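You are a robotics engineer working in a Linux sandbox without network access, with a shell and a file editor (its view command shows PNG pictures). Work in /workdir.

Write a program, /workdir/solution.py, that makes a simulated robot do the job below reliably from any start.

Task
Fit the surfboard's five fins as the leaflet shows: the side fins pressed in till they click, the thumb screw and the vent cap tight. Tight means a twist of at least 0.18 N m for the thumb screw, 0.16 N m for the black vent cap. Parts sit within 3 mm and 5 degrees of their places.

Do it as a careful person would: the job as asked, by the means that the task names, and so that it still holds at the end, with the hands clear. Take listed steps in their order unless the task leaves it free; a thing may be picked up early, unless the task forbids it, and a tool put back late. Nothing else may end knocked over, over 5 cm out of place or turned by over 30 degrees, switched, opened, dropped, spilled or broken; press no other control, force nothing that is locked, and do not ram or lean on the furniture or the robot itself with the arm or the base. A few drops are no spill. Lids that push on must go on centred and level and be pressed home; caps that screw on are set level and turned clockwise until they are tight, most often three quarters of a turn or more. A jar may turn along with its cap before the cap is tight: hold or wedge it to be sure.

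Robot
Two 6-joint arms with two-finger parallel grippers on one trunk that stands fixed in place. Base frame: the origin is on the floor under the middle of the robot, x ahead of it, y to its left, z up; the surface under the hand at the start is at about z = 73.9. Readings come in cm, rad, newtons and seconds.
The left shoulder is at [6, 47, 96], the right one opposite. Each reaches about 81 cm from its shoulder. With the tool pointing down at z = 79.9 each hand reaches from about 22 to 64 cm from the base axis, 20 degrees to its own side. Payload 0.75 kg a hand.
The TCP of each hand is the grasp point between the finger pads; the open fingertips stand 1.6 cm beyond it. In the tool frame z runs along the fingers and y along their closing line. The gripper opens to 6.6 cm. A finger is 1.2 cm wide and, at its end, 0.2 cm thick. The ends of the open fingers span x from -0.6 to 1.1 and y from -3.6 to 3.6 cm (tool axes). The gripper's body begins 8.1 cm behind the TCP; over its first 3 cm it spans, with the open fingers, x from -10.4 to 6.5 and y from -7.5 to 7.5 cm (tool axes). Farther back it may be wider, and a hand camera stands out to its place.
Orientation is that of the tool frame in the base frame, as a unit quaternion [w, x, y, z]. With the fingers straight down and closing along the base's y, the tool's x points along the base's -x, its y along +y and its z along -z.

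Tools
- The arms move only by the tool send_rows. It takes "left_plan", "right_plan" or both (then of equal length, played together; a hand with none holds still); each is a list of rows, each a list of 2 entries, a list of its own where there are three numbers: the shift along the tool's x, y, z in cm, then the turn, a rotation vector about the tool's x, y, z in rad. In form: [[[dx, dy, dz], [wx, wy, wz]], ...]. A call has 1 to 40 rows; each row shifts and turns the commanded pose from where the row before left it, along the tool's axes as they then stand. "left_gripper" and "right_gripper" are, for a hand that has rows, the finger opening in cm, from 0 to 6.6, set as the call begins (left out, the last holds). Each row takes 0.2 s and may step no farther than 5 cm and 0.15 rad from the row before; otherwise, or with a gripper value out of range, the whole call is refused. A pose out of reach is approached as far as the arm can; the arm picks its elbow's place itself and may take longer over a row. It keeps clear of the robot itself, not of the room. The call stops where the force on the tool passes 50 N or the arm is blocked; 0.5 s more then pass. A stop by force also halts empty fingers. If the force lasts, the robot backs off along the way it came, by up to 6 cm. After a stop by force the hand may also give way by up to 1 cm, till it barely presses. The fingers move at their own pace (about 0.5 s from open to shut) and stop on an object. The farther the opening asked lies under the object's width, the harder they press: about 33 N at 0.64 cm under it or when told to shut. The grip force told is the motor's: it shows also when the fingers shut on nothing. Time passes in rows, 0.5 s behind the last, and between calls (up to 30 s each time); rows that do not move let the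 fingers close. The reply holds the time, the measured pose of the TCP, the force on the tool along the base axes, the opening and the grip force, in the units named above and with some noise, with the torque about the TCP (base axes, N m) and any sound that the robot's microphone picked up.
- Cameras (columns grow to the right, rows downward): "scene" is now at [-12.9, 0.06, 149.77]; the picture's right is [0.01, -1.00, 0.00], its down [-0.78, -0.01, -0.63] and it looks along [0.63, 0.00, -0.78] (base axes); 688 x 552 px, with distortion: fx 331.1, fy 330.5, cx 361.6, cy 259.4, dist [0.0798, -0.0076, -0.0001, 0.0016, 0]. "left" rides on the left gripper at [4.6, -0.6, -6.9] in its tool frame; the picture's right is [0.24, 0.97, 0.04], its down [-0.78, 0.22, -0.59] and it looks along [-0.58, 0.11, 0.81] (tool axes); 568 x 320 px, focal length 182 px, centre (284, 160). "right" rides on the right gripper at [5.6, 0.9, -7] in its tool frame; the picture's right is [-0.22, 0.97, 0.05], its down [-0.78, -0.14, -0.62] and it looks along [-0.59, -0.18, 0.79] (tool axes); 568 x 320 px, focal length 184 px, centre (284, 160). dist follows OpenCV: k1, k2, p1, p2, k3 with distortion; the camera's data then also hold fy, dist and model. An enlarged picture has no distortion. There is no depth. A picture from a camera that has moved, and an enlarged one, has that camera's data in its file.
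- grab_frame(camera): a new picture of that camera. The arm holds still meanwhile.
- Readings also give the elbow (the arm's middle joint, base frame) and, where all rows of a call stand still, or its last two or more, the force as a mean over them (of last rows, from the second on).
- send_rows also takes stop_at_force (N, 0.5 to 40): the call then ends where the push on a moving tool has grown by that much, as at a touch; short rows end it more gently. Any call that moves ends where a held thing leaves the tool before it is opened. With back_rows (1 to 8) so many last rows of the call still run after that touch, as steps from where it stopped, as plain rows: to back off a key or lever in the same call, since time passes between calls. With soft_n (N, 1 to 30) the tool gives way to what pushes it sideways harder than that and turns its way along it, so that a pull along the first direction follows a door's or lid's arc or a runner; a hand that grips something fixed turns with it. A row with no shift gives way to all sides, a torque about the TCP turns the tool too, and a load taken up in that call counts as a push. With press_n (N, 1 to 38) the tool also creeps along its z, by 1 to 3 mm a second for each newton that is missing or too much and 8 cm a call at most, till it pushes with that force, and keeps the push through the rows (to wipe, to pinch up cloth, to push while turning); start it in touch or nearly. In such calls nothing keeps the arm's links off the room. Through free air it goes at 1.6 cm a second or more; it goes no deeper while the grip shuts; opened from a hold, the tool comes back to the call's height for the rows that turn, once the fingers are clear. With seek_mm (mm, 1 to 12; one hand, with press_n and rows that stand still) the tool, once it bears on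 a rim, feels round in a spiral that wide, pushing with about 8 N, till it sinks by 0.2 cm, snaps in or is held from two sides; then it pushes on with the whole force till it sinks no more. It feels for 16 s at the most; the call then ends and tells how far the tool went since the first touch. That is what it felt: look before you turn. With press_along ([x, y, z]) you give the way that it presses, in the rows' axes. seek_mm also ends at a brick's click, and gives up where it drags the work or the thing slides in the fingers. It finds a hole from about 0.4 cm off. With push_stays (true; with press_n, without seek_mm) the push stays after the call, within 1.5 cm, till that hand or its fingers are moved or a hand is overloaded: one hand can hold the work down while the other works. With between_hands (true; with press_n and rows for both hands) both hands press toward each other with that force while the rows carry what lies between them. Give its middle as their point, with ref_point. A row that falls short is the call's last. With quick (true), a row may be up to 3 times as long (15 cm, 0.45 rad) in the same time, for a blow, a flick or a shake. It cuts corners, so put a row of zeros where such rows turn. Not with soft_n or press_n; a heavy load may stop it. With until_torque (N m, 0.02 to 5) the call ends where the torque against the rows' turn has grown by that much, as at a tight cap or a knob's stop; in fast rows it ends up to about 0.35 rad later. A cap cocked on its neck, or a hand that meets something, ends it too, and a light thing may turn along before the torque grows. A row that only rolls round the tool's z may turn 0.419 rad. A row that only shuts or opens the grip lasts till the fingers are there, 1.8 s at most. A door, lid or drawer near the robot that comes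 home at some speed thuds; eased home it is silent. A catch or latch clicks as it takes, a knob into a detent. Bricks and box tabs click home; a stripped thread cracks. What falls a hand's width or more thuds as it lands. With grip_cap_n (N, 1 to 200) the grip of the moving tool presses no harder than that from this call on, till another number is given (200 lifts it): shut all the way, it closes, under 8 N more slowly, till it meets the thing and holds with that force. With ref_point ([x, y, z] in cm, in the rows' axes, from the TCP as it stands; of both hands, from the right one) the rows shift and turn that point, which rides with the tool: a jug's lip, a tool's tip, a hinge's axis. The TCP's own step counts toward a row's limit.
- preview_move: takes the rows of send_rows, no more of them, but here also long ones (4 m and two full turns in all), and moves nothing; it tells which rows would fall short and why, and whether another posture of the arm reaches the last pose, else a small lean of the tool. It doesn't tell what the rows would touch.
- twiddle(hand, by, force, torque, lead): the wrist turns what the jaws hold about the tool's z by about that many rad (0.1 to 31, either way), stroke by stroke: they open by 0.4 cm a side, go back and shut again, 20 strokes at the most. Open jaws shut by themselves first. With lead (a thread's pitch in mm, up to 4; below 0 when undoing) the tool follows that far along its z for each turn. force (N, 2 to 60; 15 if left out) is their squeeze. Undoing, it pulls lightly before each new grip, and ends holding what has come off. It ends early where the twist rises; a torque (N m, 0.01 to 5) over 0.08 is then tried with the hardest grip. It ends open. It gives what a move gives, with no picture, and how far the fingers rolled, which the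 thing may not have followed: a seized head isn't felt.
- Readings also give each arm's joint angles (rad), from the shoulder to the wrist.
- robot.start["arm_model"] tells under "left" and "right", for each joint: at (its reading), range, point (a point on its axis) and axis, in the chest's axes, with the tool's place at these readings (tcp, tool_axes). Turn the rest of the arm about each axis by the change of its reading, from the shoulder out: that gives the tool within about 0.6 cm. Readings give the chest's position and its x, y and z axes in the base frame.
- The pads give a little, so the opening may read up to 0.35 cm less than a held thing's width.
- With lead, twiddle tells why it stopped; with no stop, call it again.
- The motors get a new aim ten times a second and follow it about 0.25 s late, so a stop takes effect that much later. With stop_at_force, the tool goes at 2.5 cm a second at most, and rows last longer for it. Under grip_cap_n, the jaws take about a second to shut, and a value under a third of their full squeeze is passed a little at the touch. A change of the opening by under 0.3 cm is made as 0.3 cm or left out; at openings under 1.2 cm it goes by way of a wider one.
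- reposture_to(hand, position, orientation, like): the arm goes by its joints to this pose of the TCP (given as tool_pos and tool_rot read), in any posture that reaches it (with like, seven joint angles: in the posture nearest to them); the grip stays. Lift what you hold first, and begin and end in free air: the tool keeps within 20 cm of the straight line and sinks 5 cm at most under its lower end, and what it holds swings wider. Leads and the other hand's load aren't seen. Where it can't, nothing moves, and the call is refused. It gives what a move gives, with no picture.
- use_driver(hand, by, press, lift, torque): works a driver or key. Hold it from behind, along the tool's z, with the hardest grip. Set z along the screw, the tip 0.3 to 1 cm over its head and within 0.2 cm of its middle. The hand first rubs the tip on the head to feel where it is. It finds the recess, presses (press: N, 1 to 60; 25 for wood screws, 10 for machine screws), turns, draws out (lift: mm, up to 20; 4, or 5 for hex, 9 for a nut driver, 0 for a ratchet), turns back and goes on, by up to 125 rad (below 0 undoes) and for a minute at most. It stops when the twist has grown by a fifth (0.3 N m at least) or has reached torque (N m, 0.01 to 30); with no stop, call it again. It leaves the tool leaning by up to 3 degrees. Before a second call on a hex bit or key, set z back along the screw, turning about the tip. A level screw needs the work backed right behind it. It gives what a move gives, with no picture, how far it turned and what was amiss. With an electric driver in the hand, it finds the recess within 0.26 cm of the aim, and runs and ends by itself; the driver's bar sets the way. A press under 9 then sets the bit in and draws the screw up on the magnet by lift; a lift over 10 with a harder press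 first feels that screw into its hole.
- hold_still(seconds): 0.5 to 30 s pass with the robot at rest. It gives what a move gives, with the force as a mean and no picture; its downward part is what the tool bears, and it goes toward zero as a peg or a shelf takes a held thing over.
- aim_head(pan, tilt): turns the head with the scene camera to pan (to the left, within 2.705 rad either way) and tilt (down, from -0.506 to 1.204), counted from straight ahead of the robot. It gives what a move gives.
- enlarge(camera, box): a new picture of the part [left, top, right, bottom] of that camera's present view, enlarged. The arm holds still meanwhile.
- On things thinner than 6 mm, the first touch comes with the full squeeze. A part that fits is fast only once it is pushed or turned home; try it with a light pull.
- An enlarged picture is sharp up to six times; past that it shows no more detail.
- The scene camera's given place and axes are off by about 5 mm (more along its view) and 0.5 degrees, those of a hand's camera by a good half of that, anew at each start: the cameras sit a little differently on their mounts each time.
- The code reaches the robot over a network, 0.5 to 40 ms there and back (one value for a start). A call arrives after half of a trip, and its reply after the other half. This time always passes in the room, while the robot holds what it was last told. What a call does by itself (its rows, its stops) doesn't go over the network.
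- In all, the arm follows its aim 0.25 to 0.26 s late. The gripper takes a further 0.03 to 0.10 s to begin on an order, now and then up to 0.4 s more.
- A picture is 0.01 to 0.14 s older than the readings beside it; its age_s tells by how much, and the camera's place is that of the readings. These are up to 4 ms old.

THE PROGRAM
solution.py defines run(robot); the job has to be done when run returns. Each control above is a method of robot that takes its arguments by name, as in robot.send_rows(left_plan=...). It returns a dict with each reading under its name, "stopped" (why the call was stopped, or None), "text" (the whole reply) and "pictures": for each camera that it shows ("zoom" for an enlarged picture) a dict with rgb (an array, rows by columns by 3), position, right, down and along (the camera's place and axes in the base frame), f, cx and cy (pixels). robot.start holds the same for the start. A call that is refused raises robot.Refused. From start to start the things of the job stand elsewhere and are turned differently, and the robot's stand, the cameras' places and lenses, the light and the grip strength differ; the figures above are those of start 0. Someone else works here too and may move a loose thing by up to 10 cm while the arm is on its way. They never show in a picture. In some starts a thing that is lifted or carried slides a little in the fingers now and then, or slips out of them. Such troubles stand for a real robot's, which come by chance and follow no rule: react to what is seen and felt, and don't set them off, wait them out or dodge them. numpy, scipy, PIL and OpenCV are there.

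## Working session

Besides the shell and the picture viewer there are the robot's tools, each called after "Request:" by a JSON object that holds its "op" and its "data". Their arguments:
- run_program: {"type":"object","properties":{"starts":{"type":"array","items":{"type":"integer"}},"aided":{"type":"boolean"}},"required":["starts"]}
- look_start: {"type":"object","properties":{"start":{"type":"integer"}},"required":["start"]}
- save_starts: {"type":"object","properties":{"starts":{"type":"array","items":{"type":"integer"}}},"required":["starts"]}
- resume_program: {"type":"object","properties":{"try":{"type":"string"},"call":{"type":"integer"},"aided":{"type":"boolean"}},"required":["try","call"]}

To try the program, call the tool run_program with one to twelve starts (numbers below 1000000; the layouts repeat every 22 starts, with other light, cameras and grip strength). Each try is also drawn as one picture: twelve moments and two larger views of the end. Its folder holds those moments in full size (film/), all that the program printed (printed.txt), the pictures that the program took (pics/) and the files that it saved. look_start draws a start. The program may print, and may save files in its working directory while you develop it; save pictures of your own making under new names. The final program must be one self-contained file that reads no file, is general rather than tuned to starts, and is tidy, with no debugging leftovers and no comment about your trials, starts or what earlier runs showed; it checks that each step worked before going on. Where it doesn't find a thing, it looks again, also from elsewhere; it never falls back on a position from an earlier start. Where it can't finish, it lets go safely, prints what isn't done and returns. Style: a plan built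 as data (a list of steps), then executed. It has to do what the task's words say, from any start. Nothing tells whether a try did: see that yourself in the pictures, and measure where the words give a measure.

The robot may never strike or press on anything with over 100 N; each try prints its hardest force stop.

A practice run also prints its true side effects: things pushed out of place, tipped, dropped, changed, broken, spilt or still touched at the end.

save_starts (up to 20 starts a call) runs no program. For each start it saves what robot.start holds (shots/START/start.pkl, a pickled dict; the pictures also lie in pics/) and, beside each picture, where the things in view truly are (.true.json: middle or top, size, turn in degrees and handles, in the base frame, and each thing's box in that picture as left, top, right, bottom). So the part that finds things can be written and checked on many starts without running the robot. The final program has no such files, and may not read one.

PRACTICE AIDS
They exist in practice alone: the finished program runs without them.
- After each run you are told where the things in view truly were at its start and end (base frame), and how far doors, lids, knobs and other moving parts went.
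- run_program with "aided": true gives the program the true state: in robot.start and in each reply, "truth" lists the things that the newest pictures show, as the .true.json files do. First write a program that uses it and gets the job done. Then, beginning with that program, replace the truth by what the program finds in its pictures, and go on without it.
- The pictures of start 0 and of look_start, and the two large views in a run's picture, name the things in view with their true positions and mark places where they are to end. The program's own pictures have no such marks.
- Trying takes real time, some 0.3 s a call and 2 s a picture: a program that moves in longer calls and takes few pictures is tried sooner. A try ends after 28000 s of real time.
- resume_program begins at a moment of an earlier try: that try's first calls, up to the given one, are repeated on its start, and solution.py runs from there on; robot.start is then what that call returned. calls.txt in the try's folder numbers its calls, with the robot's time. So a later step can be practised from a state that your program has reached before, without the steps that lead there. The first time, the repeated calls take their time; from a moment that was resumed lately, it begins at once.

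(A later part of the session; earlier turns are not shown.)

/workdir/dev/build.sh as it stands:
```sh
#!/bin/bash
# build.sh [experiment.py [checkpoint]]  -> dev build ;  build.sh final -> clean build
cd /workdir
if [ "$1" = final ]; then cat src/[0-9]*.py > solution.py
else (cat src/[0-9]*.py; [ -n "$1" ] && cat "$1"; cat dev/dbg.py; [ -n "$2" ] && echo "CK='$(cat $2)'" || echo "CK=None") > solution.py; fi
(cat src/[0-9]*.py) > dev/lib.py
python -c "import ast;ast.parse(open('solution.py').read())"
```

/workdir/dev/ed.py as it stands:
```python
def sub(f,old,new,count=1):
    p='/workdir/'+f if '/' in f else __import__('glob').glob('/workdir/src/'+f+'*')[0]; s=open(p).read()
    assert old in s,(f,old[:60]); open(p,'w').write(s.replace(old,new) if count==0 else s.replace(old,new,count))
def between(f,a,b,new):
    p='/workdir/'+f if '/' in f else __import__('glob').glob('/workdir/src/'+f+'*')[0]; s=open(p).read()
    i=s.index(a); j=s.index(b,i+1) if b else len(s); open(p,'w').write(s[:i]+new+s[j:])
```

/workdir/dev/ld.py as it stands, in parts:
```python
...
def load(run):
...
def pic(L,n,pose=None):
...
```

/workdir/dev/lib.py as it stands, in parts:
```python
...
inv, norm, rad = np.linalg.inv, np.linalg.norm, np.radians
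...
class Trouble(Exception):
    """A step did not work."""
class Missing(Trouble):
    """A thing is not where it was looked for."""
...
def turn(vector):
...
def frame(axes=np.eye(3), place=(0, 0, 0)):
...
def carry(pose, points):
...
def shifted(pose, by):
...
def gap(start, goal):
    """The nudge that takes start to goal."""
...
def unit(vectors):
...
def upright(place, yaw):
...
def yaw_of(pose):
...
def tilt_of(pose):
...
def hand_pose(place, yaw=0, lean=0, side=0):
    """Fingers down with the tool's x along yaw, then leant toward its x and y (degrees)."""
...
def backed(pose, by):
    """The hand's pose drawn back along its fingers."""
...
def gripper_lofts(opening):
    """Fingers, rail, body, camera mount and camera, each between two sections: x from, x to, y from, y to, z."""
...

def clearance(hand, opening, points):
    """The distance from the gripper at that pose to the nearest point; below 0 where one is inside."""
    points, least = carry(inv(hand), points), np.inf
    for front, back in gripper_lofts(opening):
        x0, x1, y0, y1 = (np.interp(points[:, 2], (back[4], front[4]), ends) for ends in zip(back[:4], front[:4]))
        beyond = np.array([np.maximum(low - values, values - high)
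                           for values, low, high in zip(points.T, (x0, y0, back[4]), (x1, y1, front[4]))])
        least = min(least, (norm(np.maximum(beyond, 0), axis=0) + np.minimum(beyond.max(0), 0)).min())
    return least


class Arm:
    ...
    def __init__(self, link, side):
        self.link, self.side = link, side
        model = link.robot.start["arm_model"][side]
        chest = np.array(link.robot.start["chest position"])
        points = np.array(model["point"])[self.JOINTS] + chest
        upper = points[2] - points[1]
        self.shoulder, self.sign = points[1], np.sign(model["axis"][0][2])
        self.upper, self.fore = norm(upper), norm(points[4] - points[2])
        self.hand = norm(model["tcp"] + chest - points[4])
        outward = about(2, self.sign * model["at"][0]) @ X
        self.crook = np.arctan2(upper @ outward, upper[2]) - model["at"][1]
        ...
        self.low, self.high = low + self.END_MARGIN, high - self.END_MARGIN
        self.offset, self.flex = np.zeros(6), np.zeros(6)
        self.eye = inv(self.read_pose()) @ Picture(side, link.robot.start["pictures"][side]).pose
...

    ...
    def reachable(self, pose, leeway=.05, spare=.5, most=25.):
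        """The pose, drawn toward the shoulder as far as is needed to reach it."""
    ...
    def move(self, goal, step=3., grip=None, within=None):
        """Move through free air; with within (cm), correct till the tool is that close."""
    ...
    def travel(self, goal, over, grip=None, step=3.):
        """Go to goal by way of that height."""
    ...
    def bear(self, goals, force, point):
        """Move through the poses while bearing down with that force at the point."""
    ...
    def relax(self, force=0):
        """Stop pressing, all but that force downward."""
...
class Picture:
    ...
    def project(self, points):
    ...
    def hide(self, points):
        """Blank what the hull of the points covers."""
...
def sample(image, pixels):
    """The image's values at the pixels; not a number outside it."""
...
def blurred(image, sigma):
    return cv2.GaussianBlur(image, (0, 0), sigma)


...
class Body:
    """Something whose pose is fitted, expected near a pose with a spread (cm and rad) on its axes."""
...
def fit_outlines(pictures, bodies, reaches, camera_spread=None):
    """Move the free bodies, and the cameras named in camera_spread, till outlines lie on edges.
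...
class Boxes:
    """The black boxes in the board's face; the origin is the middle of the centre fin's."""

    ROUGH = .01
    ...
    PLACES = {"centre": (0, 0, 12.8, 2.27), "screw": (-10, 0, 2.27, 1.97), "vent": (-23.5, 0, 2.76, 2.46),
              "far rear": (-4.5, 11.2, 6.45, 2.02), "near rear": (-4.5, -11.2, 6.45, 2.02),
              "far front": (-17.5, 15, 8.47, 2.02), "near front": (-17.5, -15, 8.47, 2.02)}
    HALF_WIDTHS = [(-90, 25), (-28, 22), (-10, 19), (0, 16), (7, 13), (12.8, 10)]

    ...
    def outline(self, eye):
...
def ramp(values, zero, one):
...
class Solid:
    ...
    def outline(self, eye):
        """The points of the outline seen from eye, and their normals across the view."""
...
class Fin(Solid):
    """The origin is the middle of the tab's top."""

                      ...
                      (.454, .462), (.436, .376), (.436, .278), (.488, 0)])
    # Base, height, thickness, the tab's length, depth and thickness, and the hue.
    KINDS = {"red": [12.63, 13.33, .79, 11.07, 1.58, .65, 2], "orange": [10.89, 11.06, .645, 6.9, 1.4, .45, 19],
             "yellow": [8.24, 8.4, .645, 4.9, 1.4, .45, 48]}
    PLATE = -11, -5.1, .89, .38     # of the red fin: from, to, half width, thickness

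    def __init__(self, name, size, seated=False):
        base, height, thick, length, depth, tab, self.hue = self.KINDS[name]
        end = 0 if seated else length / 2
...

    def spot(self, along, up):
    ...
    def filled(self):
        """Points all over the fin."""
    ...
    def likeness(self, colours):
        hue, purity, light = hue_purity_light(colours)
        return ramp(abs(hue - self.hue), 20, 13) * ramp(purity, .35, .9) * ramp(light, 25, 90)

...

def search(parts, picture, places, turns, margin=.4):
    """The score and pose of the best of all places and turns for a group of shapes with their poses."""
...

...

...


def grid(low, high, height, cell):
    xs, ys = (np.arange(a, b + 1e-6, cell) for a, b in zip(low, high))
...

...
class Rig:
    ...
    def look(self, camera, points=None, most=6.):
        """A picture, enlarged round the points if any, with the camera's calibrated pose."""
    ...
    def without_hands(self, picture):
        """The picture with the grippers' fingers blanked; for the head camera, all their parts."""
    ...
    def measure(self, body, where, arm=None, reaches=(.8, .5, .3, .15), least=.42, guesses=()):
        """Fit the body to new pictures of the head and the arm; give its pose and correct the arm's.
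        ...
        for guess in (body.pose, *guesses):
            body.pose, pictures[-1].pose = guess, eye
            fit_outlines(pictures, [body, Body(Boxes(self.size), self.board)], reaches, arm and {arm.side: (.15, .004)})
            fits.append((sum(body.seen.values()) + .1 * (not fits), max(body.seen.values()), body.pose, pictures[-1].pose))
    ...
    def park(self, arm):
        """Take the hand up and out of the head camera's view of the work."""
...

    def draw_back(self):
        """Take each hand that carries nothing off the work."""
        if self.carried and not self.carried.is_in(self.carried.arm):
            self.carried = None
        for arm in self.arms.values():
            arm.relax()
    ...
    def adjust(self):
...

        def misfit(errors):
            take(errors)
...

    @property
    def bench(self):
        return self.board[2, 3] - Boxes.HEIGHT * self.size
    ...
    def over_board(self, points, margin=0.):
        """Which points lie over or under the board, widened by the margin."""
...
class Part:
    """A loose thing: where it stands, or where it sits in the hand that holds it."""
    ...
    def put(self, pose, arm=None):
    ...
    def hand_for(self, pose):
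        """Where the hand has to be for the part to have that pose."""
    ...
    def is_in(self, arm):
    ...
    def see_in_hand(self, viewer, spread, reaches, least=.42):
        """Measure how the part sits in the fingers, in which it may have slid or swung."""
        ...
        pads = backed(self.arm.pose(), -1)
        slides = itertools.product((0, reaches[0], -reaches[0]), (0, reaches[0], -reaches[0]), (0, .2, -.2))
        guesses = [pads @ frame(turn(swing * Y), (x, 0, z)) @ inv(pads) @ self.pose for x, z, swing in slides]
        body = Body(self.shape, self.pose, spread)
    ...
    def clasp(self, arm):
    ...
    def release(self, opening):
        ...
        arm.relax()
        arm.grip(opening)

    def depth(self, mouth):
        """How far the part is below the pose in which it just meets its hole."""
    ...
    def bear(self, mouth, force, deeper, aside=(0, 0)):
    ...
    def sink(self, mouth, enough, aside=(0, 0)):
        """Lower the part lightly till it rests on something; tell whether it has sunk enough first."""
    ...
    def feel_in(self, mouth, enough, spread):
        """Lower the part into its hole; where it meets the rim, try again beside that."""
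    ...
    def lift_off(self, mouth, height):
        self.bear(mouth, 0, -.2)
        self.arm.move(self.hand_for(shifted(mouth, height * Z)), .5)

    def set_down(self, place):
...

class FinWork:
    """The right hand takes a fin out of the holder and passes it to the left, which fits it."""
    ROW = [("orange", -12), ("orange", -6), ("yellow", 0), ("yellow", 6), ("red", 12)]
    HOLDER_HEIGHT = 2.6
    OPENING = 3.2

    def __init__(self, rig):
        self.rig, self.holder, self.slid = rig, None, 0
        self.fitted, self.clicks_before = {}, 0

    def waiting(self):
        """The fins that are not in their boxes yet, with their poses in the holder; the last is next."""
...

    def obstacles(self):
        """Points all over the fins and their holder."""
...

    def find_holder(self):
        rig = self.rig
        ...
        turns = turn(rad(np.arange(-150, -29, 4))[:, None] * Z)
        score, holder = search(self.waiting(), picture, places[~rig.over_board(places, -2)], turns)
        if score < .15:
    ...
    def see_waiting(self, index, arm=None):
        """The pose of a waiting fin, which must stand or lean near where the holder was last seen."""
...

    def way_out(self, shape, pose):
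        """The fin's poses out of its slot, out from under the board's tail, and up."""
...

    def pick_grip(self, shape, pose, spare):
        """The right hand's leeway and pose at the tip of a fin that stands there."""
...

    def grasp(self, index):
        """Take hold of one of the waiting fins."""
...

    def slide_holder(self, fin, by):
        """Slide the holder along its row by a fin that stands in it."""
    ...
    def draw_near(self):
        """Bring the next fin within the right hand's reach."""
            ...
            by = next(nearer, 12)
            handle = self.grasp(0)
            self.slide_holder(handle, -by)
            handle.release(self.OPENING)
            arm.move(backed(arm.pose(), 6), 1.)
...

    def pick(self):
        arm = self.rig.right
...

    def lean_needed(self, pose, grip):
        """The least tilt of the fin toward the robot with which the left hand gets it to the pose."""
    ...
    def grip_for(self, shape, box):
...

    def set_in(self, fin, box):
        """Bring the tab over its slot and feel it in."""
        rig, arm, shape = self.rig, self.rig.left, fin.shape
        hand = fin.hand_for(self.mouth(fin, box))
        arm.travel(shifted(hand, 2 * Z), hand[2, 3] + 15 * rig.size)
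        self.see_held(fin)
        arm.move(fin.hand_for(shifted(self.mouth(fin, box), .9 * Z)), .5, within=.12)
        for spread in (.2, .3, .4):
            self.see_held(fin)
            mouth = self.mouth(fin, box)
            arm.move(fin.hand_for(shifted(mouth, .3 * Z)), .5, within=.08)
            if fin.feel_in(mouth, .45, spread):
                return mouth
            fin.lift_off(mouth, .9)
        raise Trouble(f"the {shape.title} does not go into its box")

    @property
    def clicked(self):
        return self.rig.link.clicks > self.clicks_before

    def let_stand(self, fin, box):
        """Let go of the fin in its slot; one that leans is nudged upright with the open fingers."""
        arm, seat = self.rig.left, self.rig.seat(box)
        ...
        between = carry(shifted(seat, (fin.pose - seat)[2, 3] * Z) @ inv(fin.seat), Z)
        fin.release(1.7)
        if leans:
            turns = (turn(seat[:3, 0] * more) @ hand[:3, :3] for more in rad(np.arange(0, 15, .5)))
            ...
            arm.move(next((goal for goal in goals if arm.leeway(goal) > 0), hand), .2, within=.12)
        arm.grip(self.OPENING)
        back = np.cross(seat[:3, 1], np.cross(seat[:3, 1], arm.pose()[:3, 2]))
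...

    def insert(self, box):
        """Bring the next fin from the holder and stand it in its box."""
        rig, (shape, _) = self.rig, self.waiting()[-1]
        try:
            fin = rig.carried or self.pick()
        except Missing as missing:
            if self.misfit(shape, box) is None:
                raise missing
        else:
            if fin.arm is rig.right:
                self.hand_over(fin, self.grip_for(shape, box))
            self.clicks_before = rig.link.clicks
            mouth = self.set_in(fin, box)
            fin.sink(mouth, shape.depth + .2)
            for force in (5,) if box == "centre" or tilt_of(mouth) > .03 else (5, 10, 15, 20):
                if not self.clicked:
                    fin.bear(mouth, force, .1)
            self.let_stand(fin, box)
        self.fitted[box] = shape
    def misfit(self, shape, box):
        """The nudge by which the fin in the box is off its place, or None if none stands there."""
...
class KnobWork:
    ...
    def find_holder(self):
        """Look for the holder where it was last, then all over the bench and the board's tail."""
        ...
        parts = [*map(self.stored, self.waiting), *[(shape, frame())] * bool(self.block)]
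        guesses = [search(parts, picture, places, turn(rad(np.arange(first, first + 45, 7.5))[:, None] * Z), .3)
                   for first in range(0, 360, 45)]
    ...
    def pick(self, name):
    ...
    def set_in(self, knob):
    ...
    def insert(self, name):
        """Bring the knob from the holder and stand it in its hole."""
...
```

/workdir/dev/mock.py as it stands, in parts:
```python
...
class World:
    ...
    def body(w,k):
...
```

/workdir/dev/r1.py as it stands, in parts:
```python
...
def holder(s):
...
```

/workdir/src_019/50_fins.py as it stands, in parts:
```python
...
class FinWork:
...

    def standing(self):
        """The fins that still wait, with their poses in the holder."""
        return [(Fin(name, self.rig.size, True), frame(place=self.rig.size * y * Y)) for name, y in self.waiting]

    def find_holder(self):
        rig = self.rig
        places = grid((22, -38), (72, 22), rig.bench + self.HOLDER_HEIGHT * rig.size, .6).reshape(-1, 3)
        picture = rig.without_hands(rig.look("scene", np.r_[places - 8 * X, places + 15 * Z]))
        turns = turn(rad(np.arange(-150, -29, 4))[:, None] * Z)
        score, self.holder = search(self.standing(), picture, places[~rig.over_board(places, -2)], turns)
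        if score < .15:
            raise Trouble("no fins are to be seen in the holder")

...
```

```bash
cd /workdir/dev && python - <<'E'
from ed import *
between('37','def search(','def grid(','''def search(parts, pictures, places, turns, margin=.4):
    """For each turn of a group of shapes with their poses, its score and pose at the best place; the best first."""
    views = [(shape, seat, picture, blurred(shape.likeness(picture.rgb), 1.))
             for (shape, seat), picture in itertools.product(parts, pictures)]

    def scores(axes, spots, count, apart):
        total = 0
        for shape, seat, picture, likeness in views:
            pose = frame(axes) @ seat
            points, normals = shape.outline(carry(inv(pose), picture.pose[:3, 3] - spots.mean(0)))
            some = np.linspace(0, len(points) - 1, count + 2).astype(int)[1:-1]
            inside, outside = (sample(likeness, picture.project(carry(pose, (points + k * normals)[some]) + spots[:, None]))
                               for k in (-apart, apart))
            total = total + np.nan_to_num(inside - outside).mean(1) / len(views)
        return total

    found = []
    for axes in turns:
        likely = places[np.argsort(scores(axes, places, 8, 1.5 * margin))[-100:]]
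        fine = scores(axes, likely, 40, margin)
        found.append((fine.max(), frame(axes, likely[fine.argmax()])))
    return sorted(found, key=lambda each: -each[0])


''')
sub('30','cv2.GaussianBlur(image, (0, 0), sigma)','cv2.GaussianBlur(image.astype(np.float32), (0, 0), sigma)')
sub('50','search(self.waiting(), picture, places[~rig.over_board(places, -2)], turns)','search(self.waiting(), [picture], places[~rig.over_board(places, -2)], turns)[0]')
sub('60','search(parts, picture, places, turn(rad(np.arange(first, first + 45, 7.5))[:, None] * Z), .3)','search(parts, [picture], places, turn(rad(np.arange(first, first + 45, 7.5))[:, None] * Z), .3)[0]')
sub('20','''        self.offset, self.flex = np.zeros(6)''','''        self.low[1] = -.7               # farther back the upper arm meets the robot's stand
        self.offset, self.flex = np.zeros(6)''')
E
./build.sh dev/e5.py; cat > d1.py <<'E'
from ld import *
import glob,sys,time
def find(shape,pictures,near,bench):
    places=np.concatenate([grid(near[:2]-17,near[:2]+17,bench+z,.6) for z in np.arange(.3,17,.6)]).reshape(-1,3)
    likely=np.prod([np.nan_to_num(sample(blurred(np.nan_to_num(shape.likeness(p.rgb),nan=.3),6),p.project(places))) for p in pictures],0)
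    angles=[(yaw,side*roll,pitch) for yaw in range(0,360,10) for side in (1,-1) for roll in (6,25,45,65,87) for pitch in ((-8,6,35,70) if roll<80 else (0,))]
    seat=frame(place=-shape.spot(.1,.35))
    return [(s,p@seat) for s,p in search([(shape,seat)],pictures,places[np.argsort(likely)[-1500:]],Rotation.from_euler('ZXY',angles,True).as_matrix())[:8]]
ims=[];out=[]
for d in sorted(glob.glob('../runs/034*'))[int(sys.argv[1])::2]:
    L=load(d.split('/')[-1]); known=[]
    for D in pickle.load(open(d+'/drops.pkl','rb')):
        size=D['size']; shape=Fin(D['name'],size); k=["centre","far rear", "near rear", "far front", "near front"].index(D['box'])
        others=[carry(D['holder']@frame(place=size*y*Y),Fin(n,size,True).points) for n,y in FinWork.ROW[:4-k]]+[carry(D['board'],Fin('red',size,True).points) for b in D['real']]+known
        P=[D['pics'][0],D['pics'][2 if D['mode']=='descent' else 3]]
        pics=[pic(L,*x) for x in P]
        for p in pics:
            for o in others: p.hide(o)
        t=time.time(); G=find(shape,pics,D['last'][:3,3],D['board'][2,3]-9.2*size); t=time.time()-t
        P[0]=D['pics'][1]; fits=[]
        for s,g in G:
            pics=[pic(L,*x) for x in P]; b=Body(shape,g,(1.,.2)); fit_outlines(pics,[b,Body(Boxes(size),D['board'])],(1.8,1.2,.8,.5,.3,.15),{pics[1].camera:(.15,.004)}); fits.append((sum(b.seen.values()),b,pics))
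            if max(b.seen.values())>.75: break
        _,b,pics=max(fits,key=lambda f:f[0]); pts=shape.points; c=carry(b.pose,(pts.min(0)+pts.max(0))/2)
        print(d[-2:],D['box'],'tilt',D['truth']['tilt'],int(np.degrees(tilt_of(b.pose))),'s %.2f'%G[0][0],len(fits),np.round(list(b.seen.values()),2),(c-D['truth']['centre']).round(1),'%.0fs'%t,flush=True)
        if max(b.seen.values())>.45: known.append(carry(b.pose,pts)); D['pose']=b.pose; D['run']=d[-2:]; out.append(D)
pickle.dump(out,open('fallen%s.pkl'%sys.argv[1],'wb'))
E
(python d1.py 0 > /tmp/a0 & python d1.py 1 > /tmp/a1; wait); cat /tmp/a0 /tmp/a1
```

```text
44 centre tilt 90 90 s 0.61 1 [0.88 0.96] [-0.5  0.3  0.5] 4s
44 far rear tilt 0 0 s 0.73 1 [0.72 0.77] [-0.9  0.2  0.5] 4s
44 near rear tilt 89 61 s 0.32 8 [0.47 0.41] [-1.2  0.2  1.4] 4s
44 far front tilt 10 10 s 0.56 1 [0.75 0.86] [-0.5  0.4  0.6] 5s
44 near front tilt 0 2 s 0.51 1 [0.52 0.84] [0.  0.1 0.5] 5s
46 centre tilt 0 1 s 0.63 8 [0.63 0.67] [ 0.  -0.6  0.2] 4s
46 far rear tilt 0 0 s 0.38 8 [0.64 0.71] [ 0.3 -0.7 -0.1] 4s
46 near rear tilt 0 3 s 0.35 8 [0.49 0.74] [ 0.3 -0.7 -0.1] 5s
46 far front tilt 11 11 s 0.68 1 [0.82 0.92] [ 0.6 -0.6 -0. ] 5s
48 centre tilt 89 91 s 0.47 1 [0.58 0.82] [-0.1  0.3  0.3] 5s
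50 centre tilt 7 6 s 0.39 1 [0.73 0.82] [ 0.4  1.3 -0.1] 4s
50 far rear tilt 46 47 s 0.42 4 [0.6  0.77] [ 0.3  0.9 -0. ] 4s
50 near rear tilt 0 1 s 0.37 8 [0.35 0.41] [ 0.5  1.  -0.1] 4s
50 far front tilt 0 3 s 0.45 8 [0.64 0.7 ] [0.7 0.6 0.1] 4s
50 near front tilt 0 12 s 0.37 8 [0.68 0.72] [-6.6  0.4 -0.5] 4s
53 far rear tilt 11 9 s 0.49 1 [0.68 0.86] [ 0.3 -0.2  0.2] 4s
53 near rear tilt 75 74 s 0.56 1 [0.95 0.93] [ 0.3 -0.2  0.2] 4s
53 far front tilt 0 0 s 0.44 2 [0.75 0.76] [ 0.4 -0.3  0.1] 4s
45 centre tilt 67 67 s 0.51 1 [0.81 0.75] [-0.2 -0.2  0.4] 4s
45 far rear tilt 0 2 s 0.59 6 [0.63 0.76] [ 0.  -0.2  0.1] 4s
45 near rear tilt 0 31 s 0.08 8 [0.35 0.38] [ 3.5 14.4  5.9] 5s
45 far front tilt 0 102 s 0.52 2 [0.71 0.85] [ 8.9 -7.6 -5.1] 5s
45 near front tilt 0 1 s 0.44 1 [0.44 0.8 ] [ 0.2 -0.5  0.4] 5s
47 centre tilt 7 6 s 0.51 1 [0.66 0.81] [ 0.  -0.6  0.1] 5s
47 far rear tilt 0 1 s 0.53 2 [0.6  0.77] [ 0.1 -0.7  0.1] 4s
47 near rear tilt 0 0 s 0.73 8 [0.72 0.73] [ 0.1 -0.7  0.1] 4s
47 far front tilt 0 0 s 0.42 1 [0.64 0.92] [ 0.  -0.6  0.1] 5s
47 near front tilt 0 1 s 0.34 8 [0.45 0.7 ] [-5.6 -0.6  0.1] 4s
49 far rear tilt 0 0 s 0.36 1 [0.61 0.9 ] [ 0.  -0.6 -0.2] 4s
49 near rear tilt 0 0 s 0.24 1 [0.4  0.82] [ 0.1 -0.6 -0.3] 4s
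49 far front tilt 90 89 s 0.47 1 [0.94 0.98] [ 0.7 -0.6 -0.3] 4s
49 near front tilt 90 90 s 0.69 1 [0.98 0.98] [ 0.1 -0.3 -0. ] 4s
51 far rear tilt 0 1 s 0.31 8 [0.59 0.74] [ 0.5  0.3 -0.2] 4s
51 near rear tilt 90 93 s 0.23 1 [0.44 0.87] [0.2 0.4 0.1] 4s
51 far front tilt 90 90 s 0.52 1 [0.84 0.98] [0.1 0.3 0.1] 4s
51 near front tilt 90 30 s 0.00 8 [0.06 0.37] [-9.6  2.7  6.2] 4s
58 centre tilt 89 77 s 0.17 8 [0.44 0.42] [ 1.2 -3.9  3.8] 4s
58 far rear tilt 0 4 s 0.50 8 [0.6  0.62] [-1.3 -0.1  1.4] 4s
58 near rear tilt 90 89 s 0.64 1 [0.98 0.95] [-0.9 -0.1  0.7] 4s
58 far front tilt 90 17 s 0.07 8 [0.23 0.1 ] [-5.   3.9  7.3] 4s
58 near front tilt 0 2 s 0.36 1 [0.64 0.78] [-0.5 -0.2  0.4] 4s
```

```bash
cd /workdir/dev && python - <<'E'
from ed import *
sub('37','''    # Base, height, thickness, the tab's length, depth and thickness, and the hue.
    KINDS = {"red": [12.63, 13.33, .79, 11.07, 1.58, .65, 2], "orange": [10.89, 11.06, .645, 6.9, 1.4, .45, 19],
             "yellow": [8.24, 8.4, .645, 4.9, 1.4, .45, 48]}
''','''    # Base, height, thickness, and the tab's length, depth and thickness.
    KINDS = {"red": [12.63, 13.33, .79, 11.07, 1.58, .65], "orange": [10.89, 11.06, .645, 6.9, 1.4, .45],
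             "yellow": [8.24, 8.4, .645, 4.9, 1.4, .45]}
    HUES = {"red": (-25, 15), "orange": (5, 32), "yellow": (35, 65)}
''')
sub('37','depth, tab, self.hue = self.KINDS[name]','depth, tab = self.KINDS[name]')
sub('37','''        return ramp(abs(hue - self.hue), 20, 13) * ramp(purity''','''        return ramp(abs(hue - np.clip(hue, *self.HUES[self.name])), 7, 0) * ramp(purity''')
sub('20','''def clearance(hand''','''def gripper_points(opening):
    """Points all over the gripper."""
    return np.array([(x, y, z) for loft in gripper_lofts(opening) for x0, x1, y0, y1, z in np.linspace(*loft, 4)
                     for x in np.linspace(x0, x1, 3) for y in np.linspace(y0, y1, 3)])


def clearance(hand''')
sub('40','''            body.pose, pictures[-1].pose = guess, eye
''','''            body.pose, body.expected, pictures[-1].pose = guess, guess, eye
''')
sub('40','''    def draw_back(self):
        """Take each hand that carries nothing off the work."""
        if self.carried and not self.carried.is_in(self.carried.arm):
            self.carried = None
''','''    def peer(self, arm, place):
        """Hold the hand high up so that its camera looks at the place."""
        way = (place - arm.shoulder)[:2]
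        slant = np.clip(1.2 * (norm(way) - 38), 0, 42)
        sight = hand_pose(np.r_[place[:2], self.bench + 6], np.degrees(np.arctan2(-way[1], -way[0])), -slant)
        arm.move(arm.reachable(backed(sight, 24 / np.cos(rad(slant))) @ frame(turn(rad(10) * Y))), grip=6.6)

    def other(self, arm):
        return self.left if arm is self.right else self.right

    def draw_back(self):
        """Take each hand that carries nothing off the work."""
        if self.carried and not self.carried.is_in(self.carried.arm):
            self.carried.put(self.carried.pose)
            self.carried = None
''')
sub('45','''        slides = itertools.product((0, reaches[0], -reaches[0]), (0, reaches[0], -reaches[0]), (0, .2, -.2))
''','''        slides = [*itertools.product((0, reaches[0], -reaches[0]), (0, reaches[0], -reaches[0]), (0, .2, -.2)),
                  *((0, 0, way * swing) for swing in np.arange(.4, 1.7, .2) for way in (1, -1))]
''')
sub('45','''        self.bear(mouth, 0, -.2)
        self.arm.move(self.hand_for(shifted(mouth, height * Z)), .5)
''','''        self.arm.relax()
        self.arm.move(shifted(self.arm.pose(), (self.depth(mouth) + height) * Z), .4)
''')
sub('50','''    HOLDER_HEIGHT = 2.6
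    OPENING = 3.2
''','''    HOLDER_HEIGHT = 2.6
''')
sub('50','''        self.fitted, self.clicks_before = {}, 0
''','''        self.fitted, self.clicks_before = {}, 0
        self.taken = None       # the fin that has left the holder and is not home yet
''')
sub('50','''class FinWork:''','''def by_faces(grip):
    """Whether a grip, which is the hand's pose in the fin's frame, closes on the fin's faces or on its edges."""
    return abs(grip[1, 1]) > .7


def opening_for(grip):
    return 3.2 if by_faces(grip) else 4.4


def all_grips(shape):
    """Grips on the faces from all sides, and on the edges of the tip for a fin that lies flat."""
    spots = [shape.spot(*shares) for shares in ((.4, .76), (.03, .43), (-.2, .15), (.27, .15))]
    faces = [backed(hand_pose(spot, yaw, lean), .9) for spot in spots for yaw in (0, 180) for lean in range(15, 360, 20)]
    edges = [frame(turn(side * np.pi / 2 * X), shape.spot(.55, .875))
             @ backed(hand_pose((.1 - shape.thick / 2) * Z, flip - side * 35, lean), 1.65)
             for side in (1, -1) for flip in (0, 180) for lean in (0, 12, -12, 24, -24, 36, -36)]
    return [grip for grip in faces + edges if clearance(grip, opening_for(grip), shape.points) > .25]


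def apart(held, grip):
    """The distance between the hand that holds a fin and the one that comes to take it."""
    points = gripper_points(opening_for(grip))
    return min(clearance(backed(grip, back), opening_for(grip), carry(backed(held, gone), points))
               for back, gone in ((0, 0), (3, 0), (0, 3)))


class FinWork:''')
between('50','    def way_out(','    def pick_grip(','''    def find_fallen(self, shape, near):
        """The pose of a fin that has got loose near that place, however it stands or lies."""
        rig, middle = self.rig, frame(place=-shape.spot(.1, .35))
        places = np.reshape([grid(near[:2] - 17, near[:2] + 17, rig.bench + z, .6) for z in np.arange(.3, 17, .6)], (-1, 3))
        angles = [(yaw, side * roll, pitch) for yaw in range(0, 360, 10) for side in (1, -1)
                  for roll in (6, 25, 45, 65, 87) for pitch in ((-8, 6, 35, 70) if roll < 80 else (0,))]
        for arm in sorted(rig.arms.values(), key=lambda arm: norm(arm.shoulder - near)):
            rig.peer(arm, near)
            pictures = [rig.without_hands(rig.look(camera, places)) for camera in ("scene", arm.side)]
            for picture, (other, pose) in itertools.product(pictures, self.standing()):
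                picture.hide(carry(pose, other.points))
            shown = [sample(blurred(np.nan_to_num(shape.likeness(each.rgb), nan=.3), 6), each.project(places))
                     for each in pictures]
            likely = places[np.argsort(np.nan_to_num(shown).prod(0))[-1500:]]
            found = search([(shape, middle)], pictures, likely, Rotation.from_euler("ZXY", angles, True).as_matrix())
            try:
                return self.see_fallen(shape, arm, *(pose @ middle for _, pose in found[:8]))
            except Missing:
                continue
            finally:
                rig.park(arm)
        raise Missing(f"the {shape.title} is lost")

    def see_fallen(self, shape, arm, pose, *guesses):
        spread, least = ((1., .2), .55) if guesses else ((.3, .03), .42)
        return self.rig.measure(Body(shape, pose, spread), "where it fell", arm, (1.8, 1.2, .8, .5, .3, .15), least, guesses)

    def room(self, arm, hand, opening, obstacles):
        """The least distance (cm) from things and from the joints' ends as the hand comes up to that pose."""
        rig, hands = self.rig, [backed(hand, back) for back in (1, 3.5, 6)]
        points = np.concatenate([carry(each, gripper_points(opening)) for each in hands])
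        heights = points[:, 2] - np.where(rig.over_board(points, .5), rig.board[2, 3], rig.bench)
        return min(30 * arm.leeway(hand, hands[-1]), heights.min(), *(clearance(each, opening, obstacles) for each in hands))

    def way_out(self, shape, pose):
        """The fin's poses out of its slot, out from under the board, and up."""
        risen = shifted(pose if tilt_of(pose) > .3 else upright(pose[:3, 3], yaw_of(pose)), (shape.depth + .7) * Z)
        ways = turn(np.arange(8)[:, None] * np.pi / 4 * Z) @ self.rig.board[:3, 0]
        for drawn in (shifted(risen, by * way) for by in itertools.count() for way in ways):
            if risen[2, 3] > self.rig.board[2, 3] or not self.rig.over_board(carry(drawn, shape.points), 1.5).any():
                return [risen, drawn, shifted(drawn, 14 * Z)]

''')
between('50','    def obstacles(','    def find_holder(','''    def standing(self):
        """The fins that stand in the holder or in their boxes, with their poses."""
        waiting = self.waiting()[:-1 if self.taken else None]
        return [*((shape, self.holder @ seat) for shape, seat in waiting),
                *((shape, self.rig.seat(box)) for box, shape in self.fitted.items())]

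    def obstacles(self):
        """Points all over the fins and their holder."""
        top = self.rig.size * grid((-7.5, -15), (7.5, 15), 0, 1.5).reshape(-1, 3)
        return np.concatenate([carry(self.holder, top), *(carry(pose, shape.filled()) for shape, pose in self.standing())])

''')
between('50','    def grasp(','    def slide_holder(','''    def grasp(self, fin, arm, grip, see):
        """Take hold of the fin; see() gives its pose once the hand is near."""
        over = self.rig.bench + (30 if self.taken else 22)
        arm.travel(backed(fin.pose @ grip, 6), over, opening_for(grip))
        for back in (5, 0):
            fin.put(see())
            arm.move(backed(fin.pose @ grip, back), 1., within=.15)
        fin.clasp(arm)
        return fin

    def grasp_waiting(self, index):
        rig = self.rig
        fin = Part(rig, Fin(self.waiting()[index][0].name, rig.size), self.see_waiting(index))
        leeway, hand = self.pick_grip(fin.shape, fin.pose, .4)
        if leeway < 0:
            raise Trouble(f"the {fin.shape.title} is out of reach")
        return self.grasp(fin, rig.right, inv(fin.pose) @ hand, lambda: self.see_waiting(index, rig.right))

    def grasp_fallen(self, fin, wanted):
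        """Take a fin that has got loose with the hand and the grip that lead most easily to the wanted one."""
        fin.put(self.find_fallen(fin.shape, fin.pose[:3, 3]))
        obstacles, best = self.obstacles(), (0, None, None)
        for arm, grip in itertools.product(self.rig.arms.values(), all_grips(fin.shape)):
            hand = fin.pose @ grip
            worth = (1 if by_faces(grip) else .7 * grip[1, 2] ** 2) * (1 - .2 * hand[2, 2])
            room = min(1, self.room(arm, hand, opening_for(grip), obstacles))
            if room * worth > best[0]:
                ease, passes = self.passes(fin.shape, arm, grip, wanted)
                best = max(best, (min(room, ease) * worth * .8 ** len(passes), arm, grip), key=lambda choice: choice[0])
        _, arm, grip = best
        if arm is None:
            raise Trouble(f"the {fin.shape.title} lies out of reach")
        return self.grasp(fin, arm, grip, lambda: self.see_fallen(fin.shape, arm, fin.pose))

''')
sub('50','handle = self.grasp(0)','handle = self.grasp_waiting(0)')
sub('50','handle.release(self.OPENING)','handle.release(opening_for(handle.seat))')
between('50','    def pick(self)','    def lean_needed(','''    def pick(self, wanted):
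        """Lift the next fin out of the holder, or from where it has fallen."""
        if self.taken:
            fin = self.grasp_fallen(self.taken, wanted)
        else:
            self.find_holder()
            self.draw_near()
            fin = self.grasp_waiting(-1)
            if self.slid and len(self.waiting()) == 1:
                self.slide_holder(fin, -self.slid)
        self.rig.carried = self.taken = fin
        risen, drawn, high = map(fin.hand_for, self.way_out(fin.shape, fin.pose))
        fin.arm.move(risen, .4, within=.3)
        fin.arm.move(drawn, 1.)
        fin.arm.move(fin.arm.reachable(high), 2.)
        return fin

    @staticmethod
    def see_held(fin, viewer):
        spread = (.5, .1, .5, .015, .1, .015) if by_faces(fin.seat) else (.5, .1)
        fin.see_in_hand(viewer, spread, (1.8, 1.2, .8, .5, .3, .15))

    def passes(self, shape, arm, held, wanted):
        """The room between the hands, and the grips by which they take the fin in turn till the left has it as wanted."""
        if arm is self.rig.right:
            return apart(held, wanted), [wanted]
        if norm(gap(held, wanted)[:3]) < 2 and norm(gap(held, wanted)[3:]) < .3:
            return np.inf, []
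        choices = ((min(apart(held, grip), apart(grip, wanted)), [grip, wanted]) for grip in all_grips(shape) if by_faces(grip))
        return max(choices, key=lambda choice: choice[0])

    def meeting(self, fin, grip):
        """The fin's pose between the hands, in which each comes at it from its own side."""
        rig, obstacles = self.rig, self.obstacles()
        grips = {fin.arm: inv(fin.seat), rig.other(fin.arm): grip}
        poses = []
        for height, ahead in itertools.product((18.5, 24, 30), (0, .3, .6)):
            ways = unit(np.array([(ahead, -.57, -.82), (ahead, .82, -.57)]))
            axes = Rotation.align_vectors(ways, [grips[rig.left][:3, 2], grips[rig.right][:3, 2]])[0].as_matrix()
            middle = fin.shape.spot(0, .45)
            poses.append(frame(axes, (37, 6, rig.bench + height) + middle) @ frame(place=-middle))
        return max(poses, key=lambda pose: min(2, *(self.room(arm, pose @ each, 3, obstacles) for arm, each in grips.items())))

    def hand_over(self, fin, grip):
        rig, giver, taker = self.rig, fin.arm, self.rig.other(fin.arm)
        meeting = self.meeting(fin, grip)
        giver.move(fin.hand_for(meeting), 2.)
        taker.travel(backed(meeting @ grip, 10), rig.bench + 29, opening_for(grip))
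        self.see_held(fin, taker)
        taker.move(backed(fin.pose @ grip, 6), 1., within=.2)
        taker.move(fin.pose @ grip, 1.)
        self.see_held(fin, taker)
        taker.move(fin.pose @ grip, .5, within=.12)
        opening = opening_for(fin.seat)
        fin.clasp(taker)
        giver.grip(opening)
        giver.move(backed(giver.pose(), 7), 1.5)
        rig.park(giver)

''')
between('50','    def set_in(','    @property\n    def clicked','''    def set_in(self, fin, box):
        """Bring the tab over its slot and feel it in; if one end catches, try again nearer the other."""
        rig, arm, along = self.rig, self.rig.left, 0
        hand = fin.hand_for(self.mouth(fin, box))
        arm.travel(shifted(hand, 2 * Z), hand[2, 3] + 15 * rig.size)
        self.see_held(fin, arm)
        for spread in (.2, .3, .4):
            arm.move(fin.hand_for(shifted(self.mouth(fin, box), .9 * Z)), .5, within=.12)
            self.see_held(fin, arm)
            mouth = self.mouth(fin, box) @ frame(place=along * X)
            arm.move(fin.hand_for(shifted(mouth, .3 * Z)), .5, within=.08)
            if fin.feel_in(mouth, .45, spread):
                fin.sink(mouth, fin.shape.depth + .2)
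                self.see_held(fin, arm)
                pitch = gap(mouth, fin.pose)[3:] @ mouth[:3, 1]
                if self.clicked or (abs(pitch) < rad(3) and fin.depth(mouth) > .6):
                    return mouth
                along += np.clip(3 * pitch, -.15, .15)
            fin.lift_off(mouth, .9)
        raise Trouble(f"the {fin.shape.title} does not go into its box")

''')
sub('50','''        fin.release(1.7)
''','''        opening = opening_for(fin.seat)
        fin.release(1.7)
''')
sub('50','arm.grip(self.OPENING)','arm.grip(opening)')
between('50','    def insert(','    def misfit(','''    def insert(self, box):
        """Bring the next fin and stand it in its box."""
        rig, (shape, _) = self.rig, self.waiting()[-1]
        wanted = self.grip_for(shape, box)
        fin = rig.carried or self.pick(wanted)
        if not by_faces(fin.seat):
            self.see_held(fin, fin.arm)
        for grip in self.passes(fin.shape, fin.arm, inv(fin.seat), wanted)[1]:
            self.hand_over(fin, grip)
        self.clicks_before = rig.link.clicks
        mouth = self.set_in(fin, box)
        for force in (5,) if box == "centre" or tilt_of(mouth) > .03 else (5, 10, 15, 20):
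            if not self.clicked:
                fin.bear(mouth, force, .1)
        self.let_stand(fin, box)
        self.fitted[box] = shape

''')
E
grep -n "OPENING" ../src/*; grep -h "^final" ../runs/033*/out.txt | awk '{print $NF}' | sort | uniq -c; grep -c "^top 0 " ../runs/033*/out.txt | tr '\n' ' ' | sed 's/..\/runs\/033_start//g; s/.out.txt//g'; grep -h -B1 "^final" ../runs/033*/out.txt ../runs/020*/out.txt | grep "^top" | awk '{print $2}' | sort -n | uniq -c | tr '\n' ' '; grep -h "^in " ../runs/033*/out.txt | awk '$NF>0 {print $2,$3,$NF}' | tr '\n' ';'; grep -h "^sink \(yellow\|orange\|red\) False" ../runs/033*/out.txt | awk '{print substr($2,1,1) $4}' | sort | tr '\n' ' '
```

```text
     22 False
     44 True
11:2 12:0 25:2 26:2 28:0 30:2 32:2 35:0 37:0 38:16 39:0 5:0       1 1       1 2       2 5       3 10       1 35 far rear 2.50;far front 9.50;far rear 4.00;far front 11.50;far front 4.50;far front 2.50;far front 8.00;far front 9.00;far front 4.00;o-0.04 o-0.08 o0.01 o0.12 o0.53 o0.59 o0.66 o0.72 o0.80 o1.20 o1.21 o1.24 o1.24 o1.24 o1.26 o1.28 o1.32 o1.34 o1.36 o1.37 o1.43 o1.61 r1.49 r1.52 r1.54 r1.56 r1.58 r1.60 r1.60 r1.61 r1.61 r1.63 r1.71 y1.12 y1.20 y1.24 y1.25 y1.26 y1.26 y1.29 y1.30 y1.31 y1.31 y1.32 y1.32 y1.33 y1.33 y1.35 y1.38 y1.38 y1.42 y1.48 y1.48 
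```

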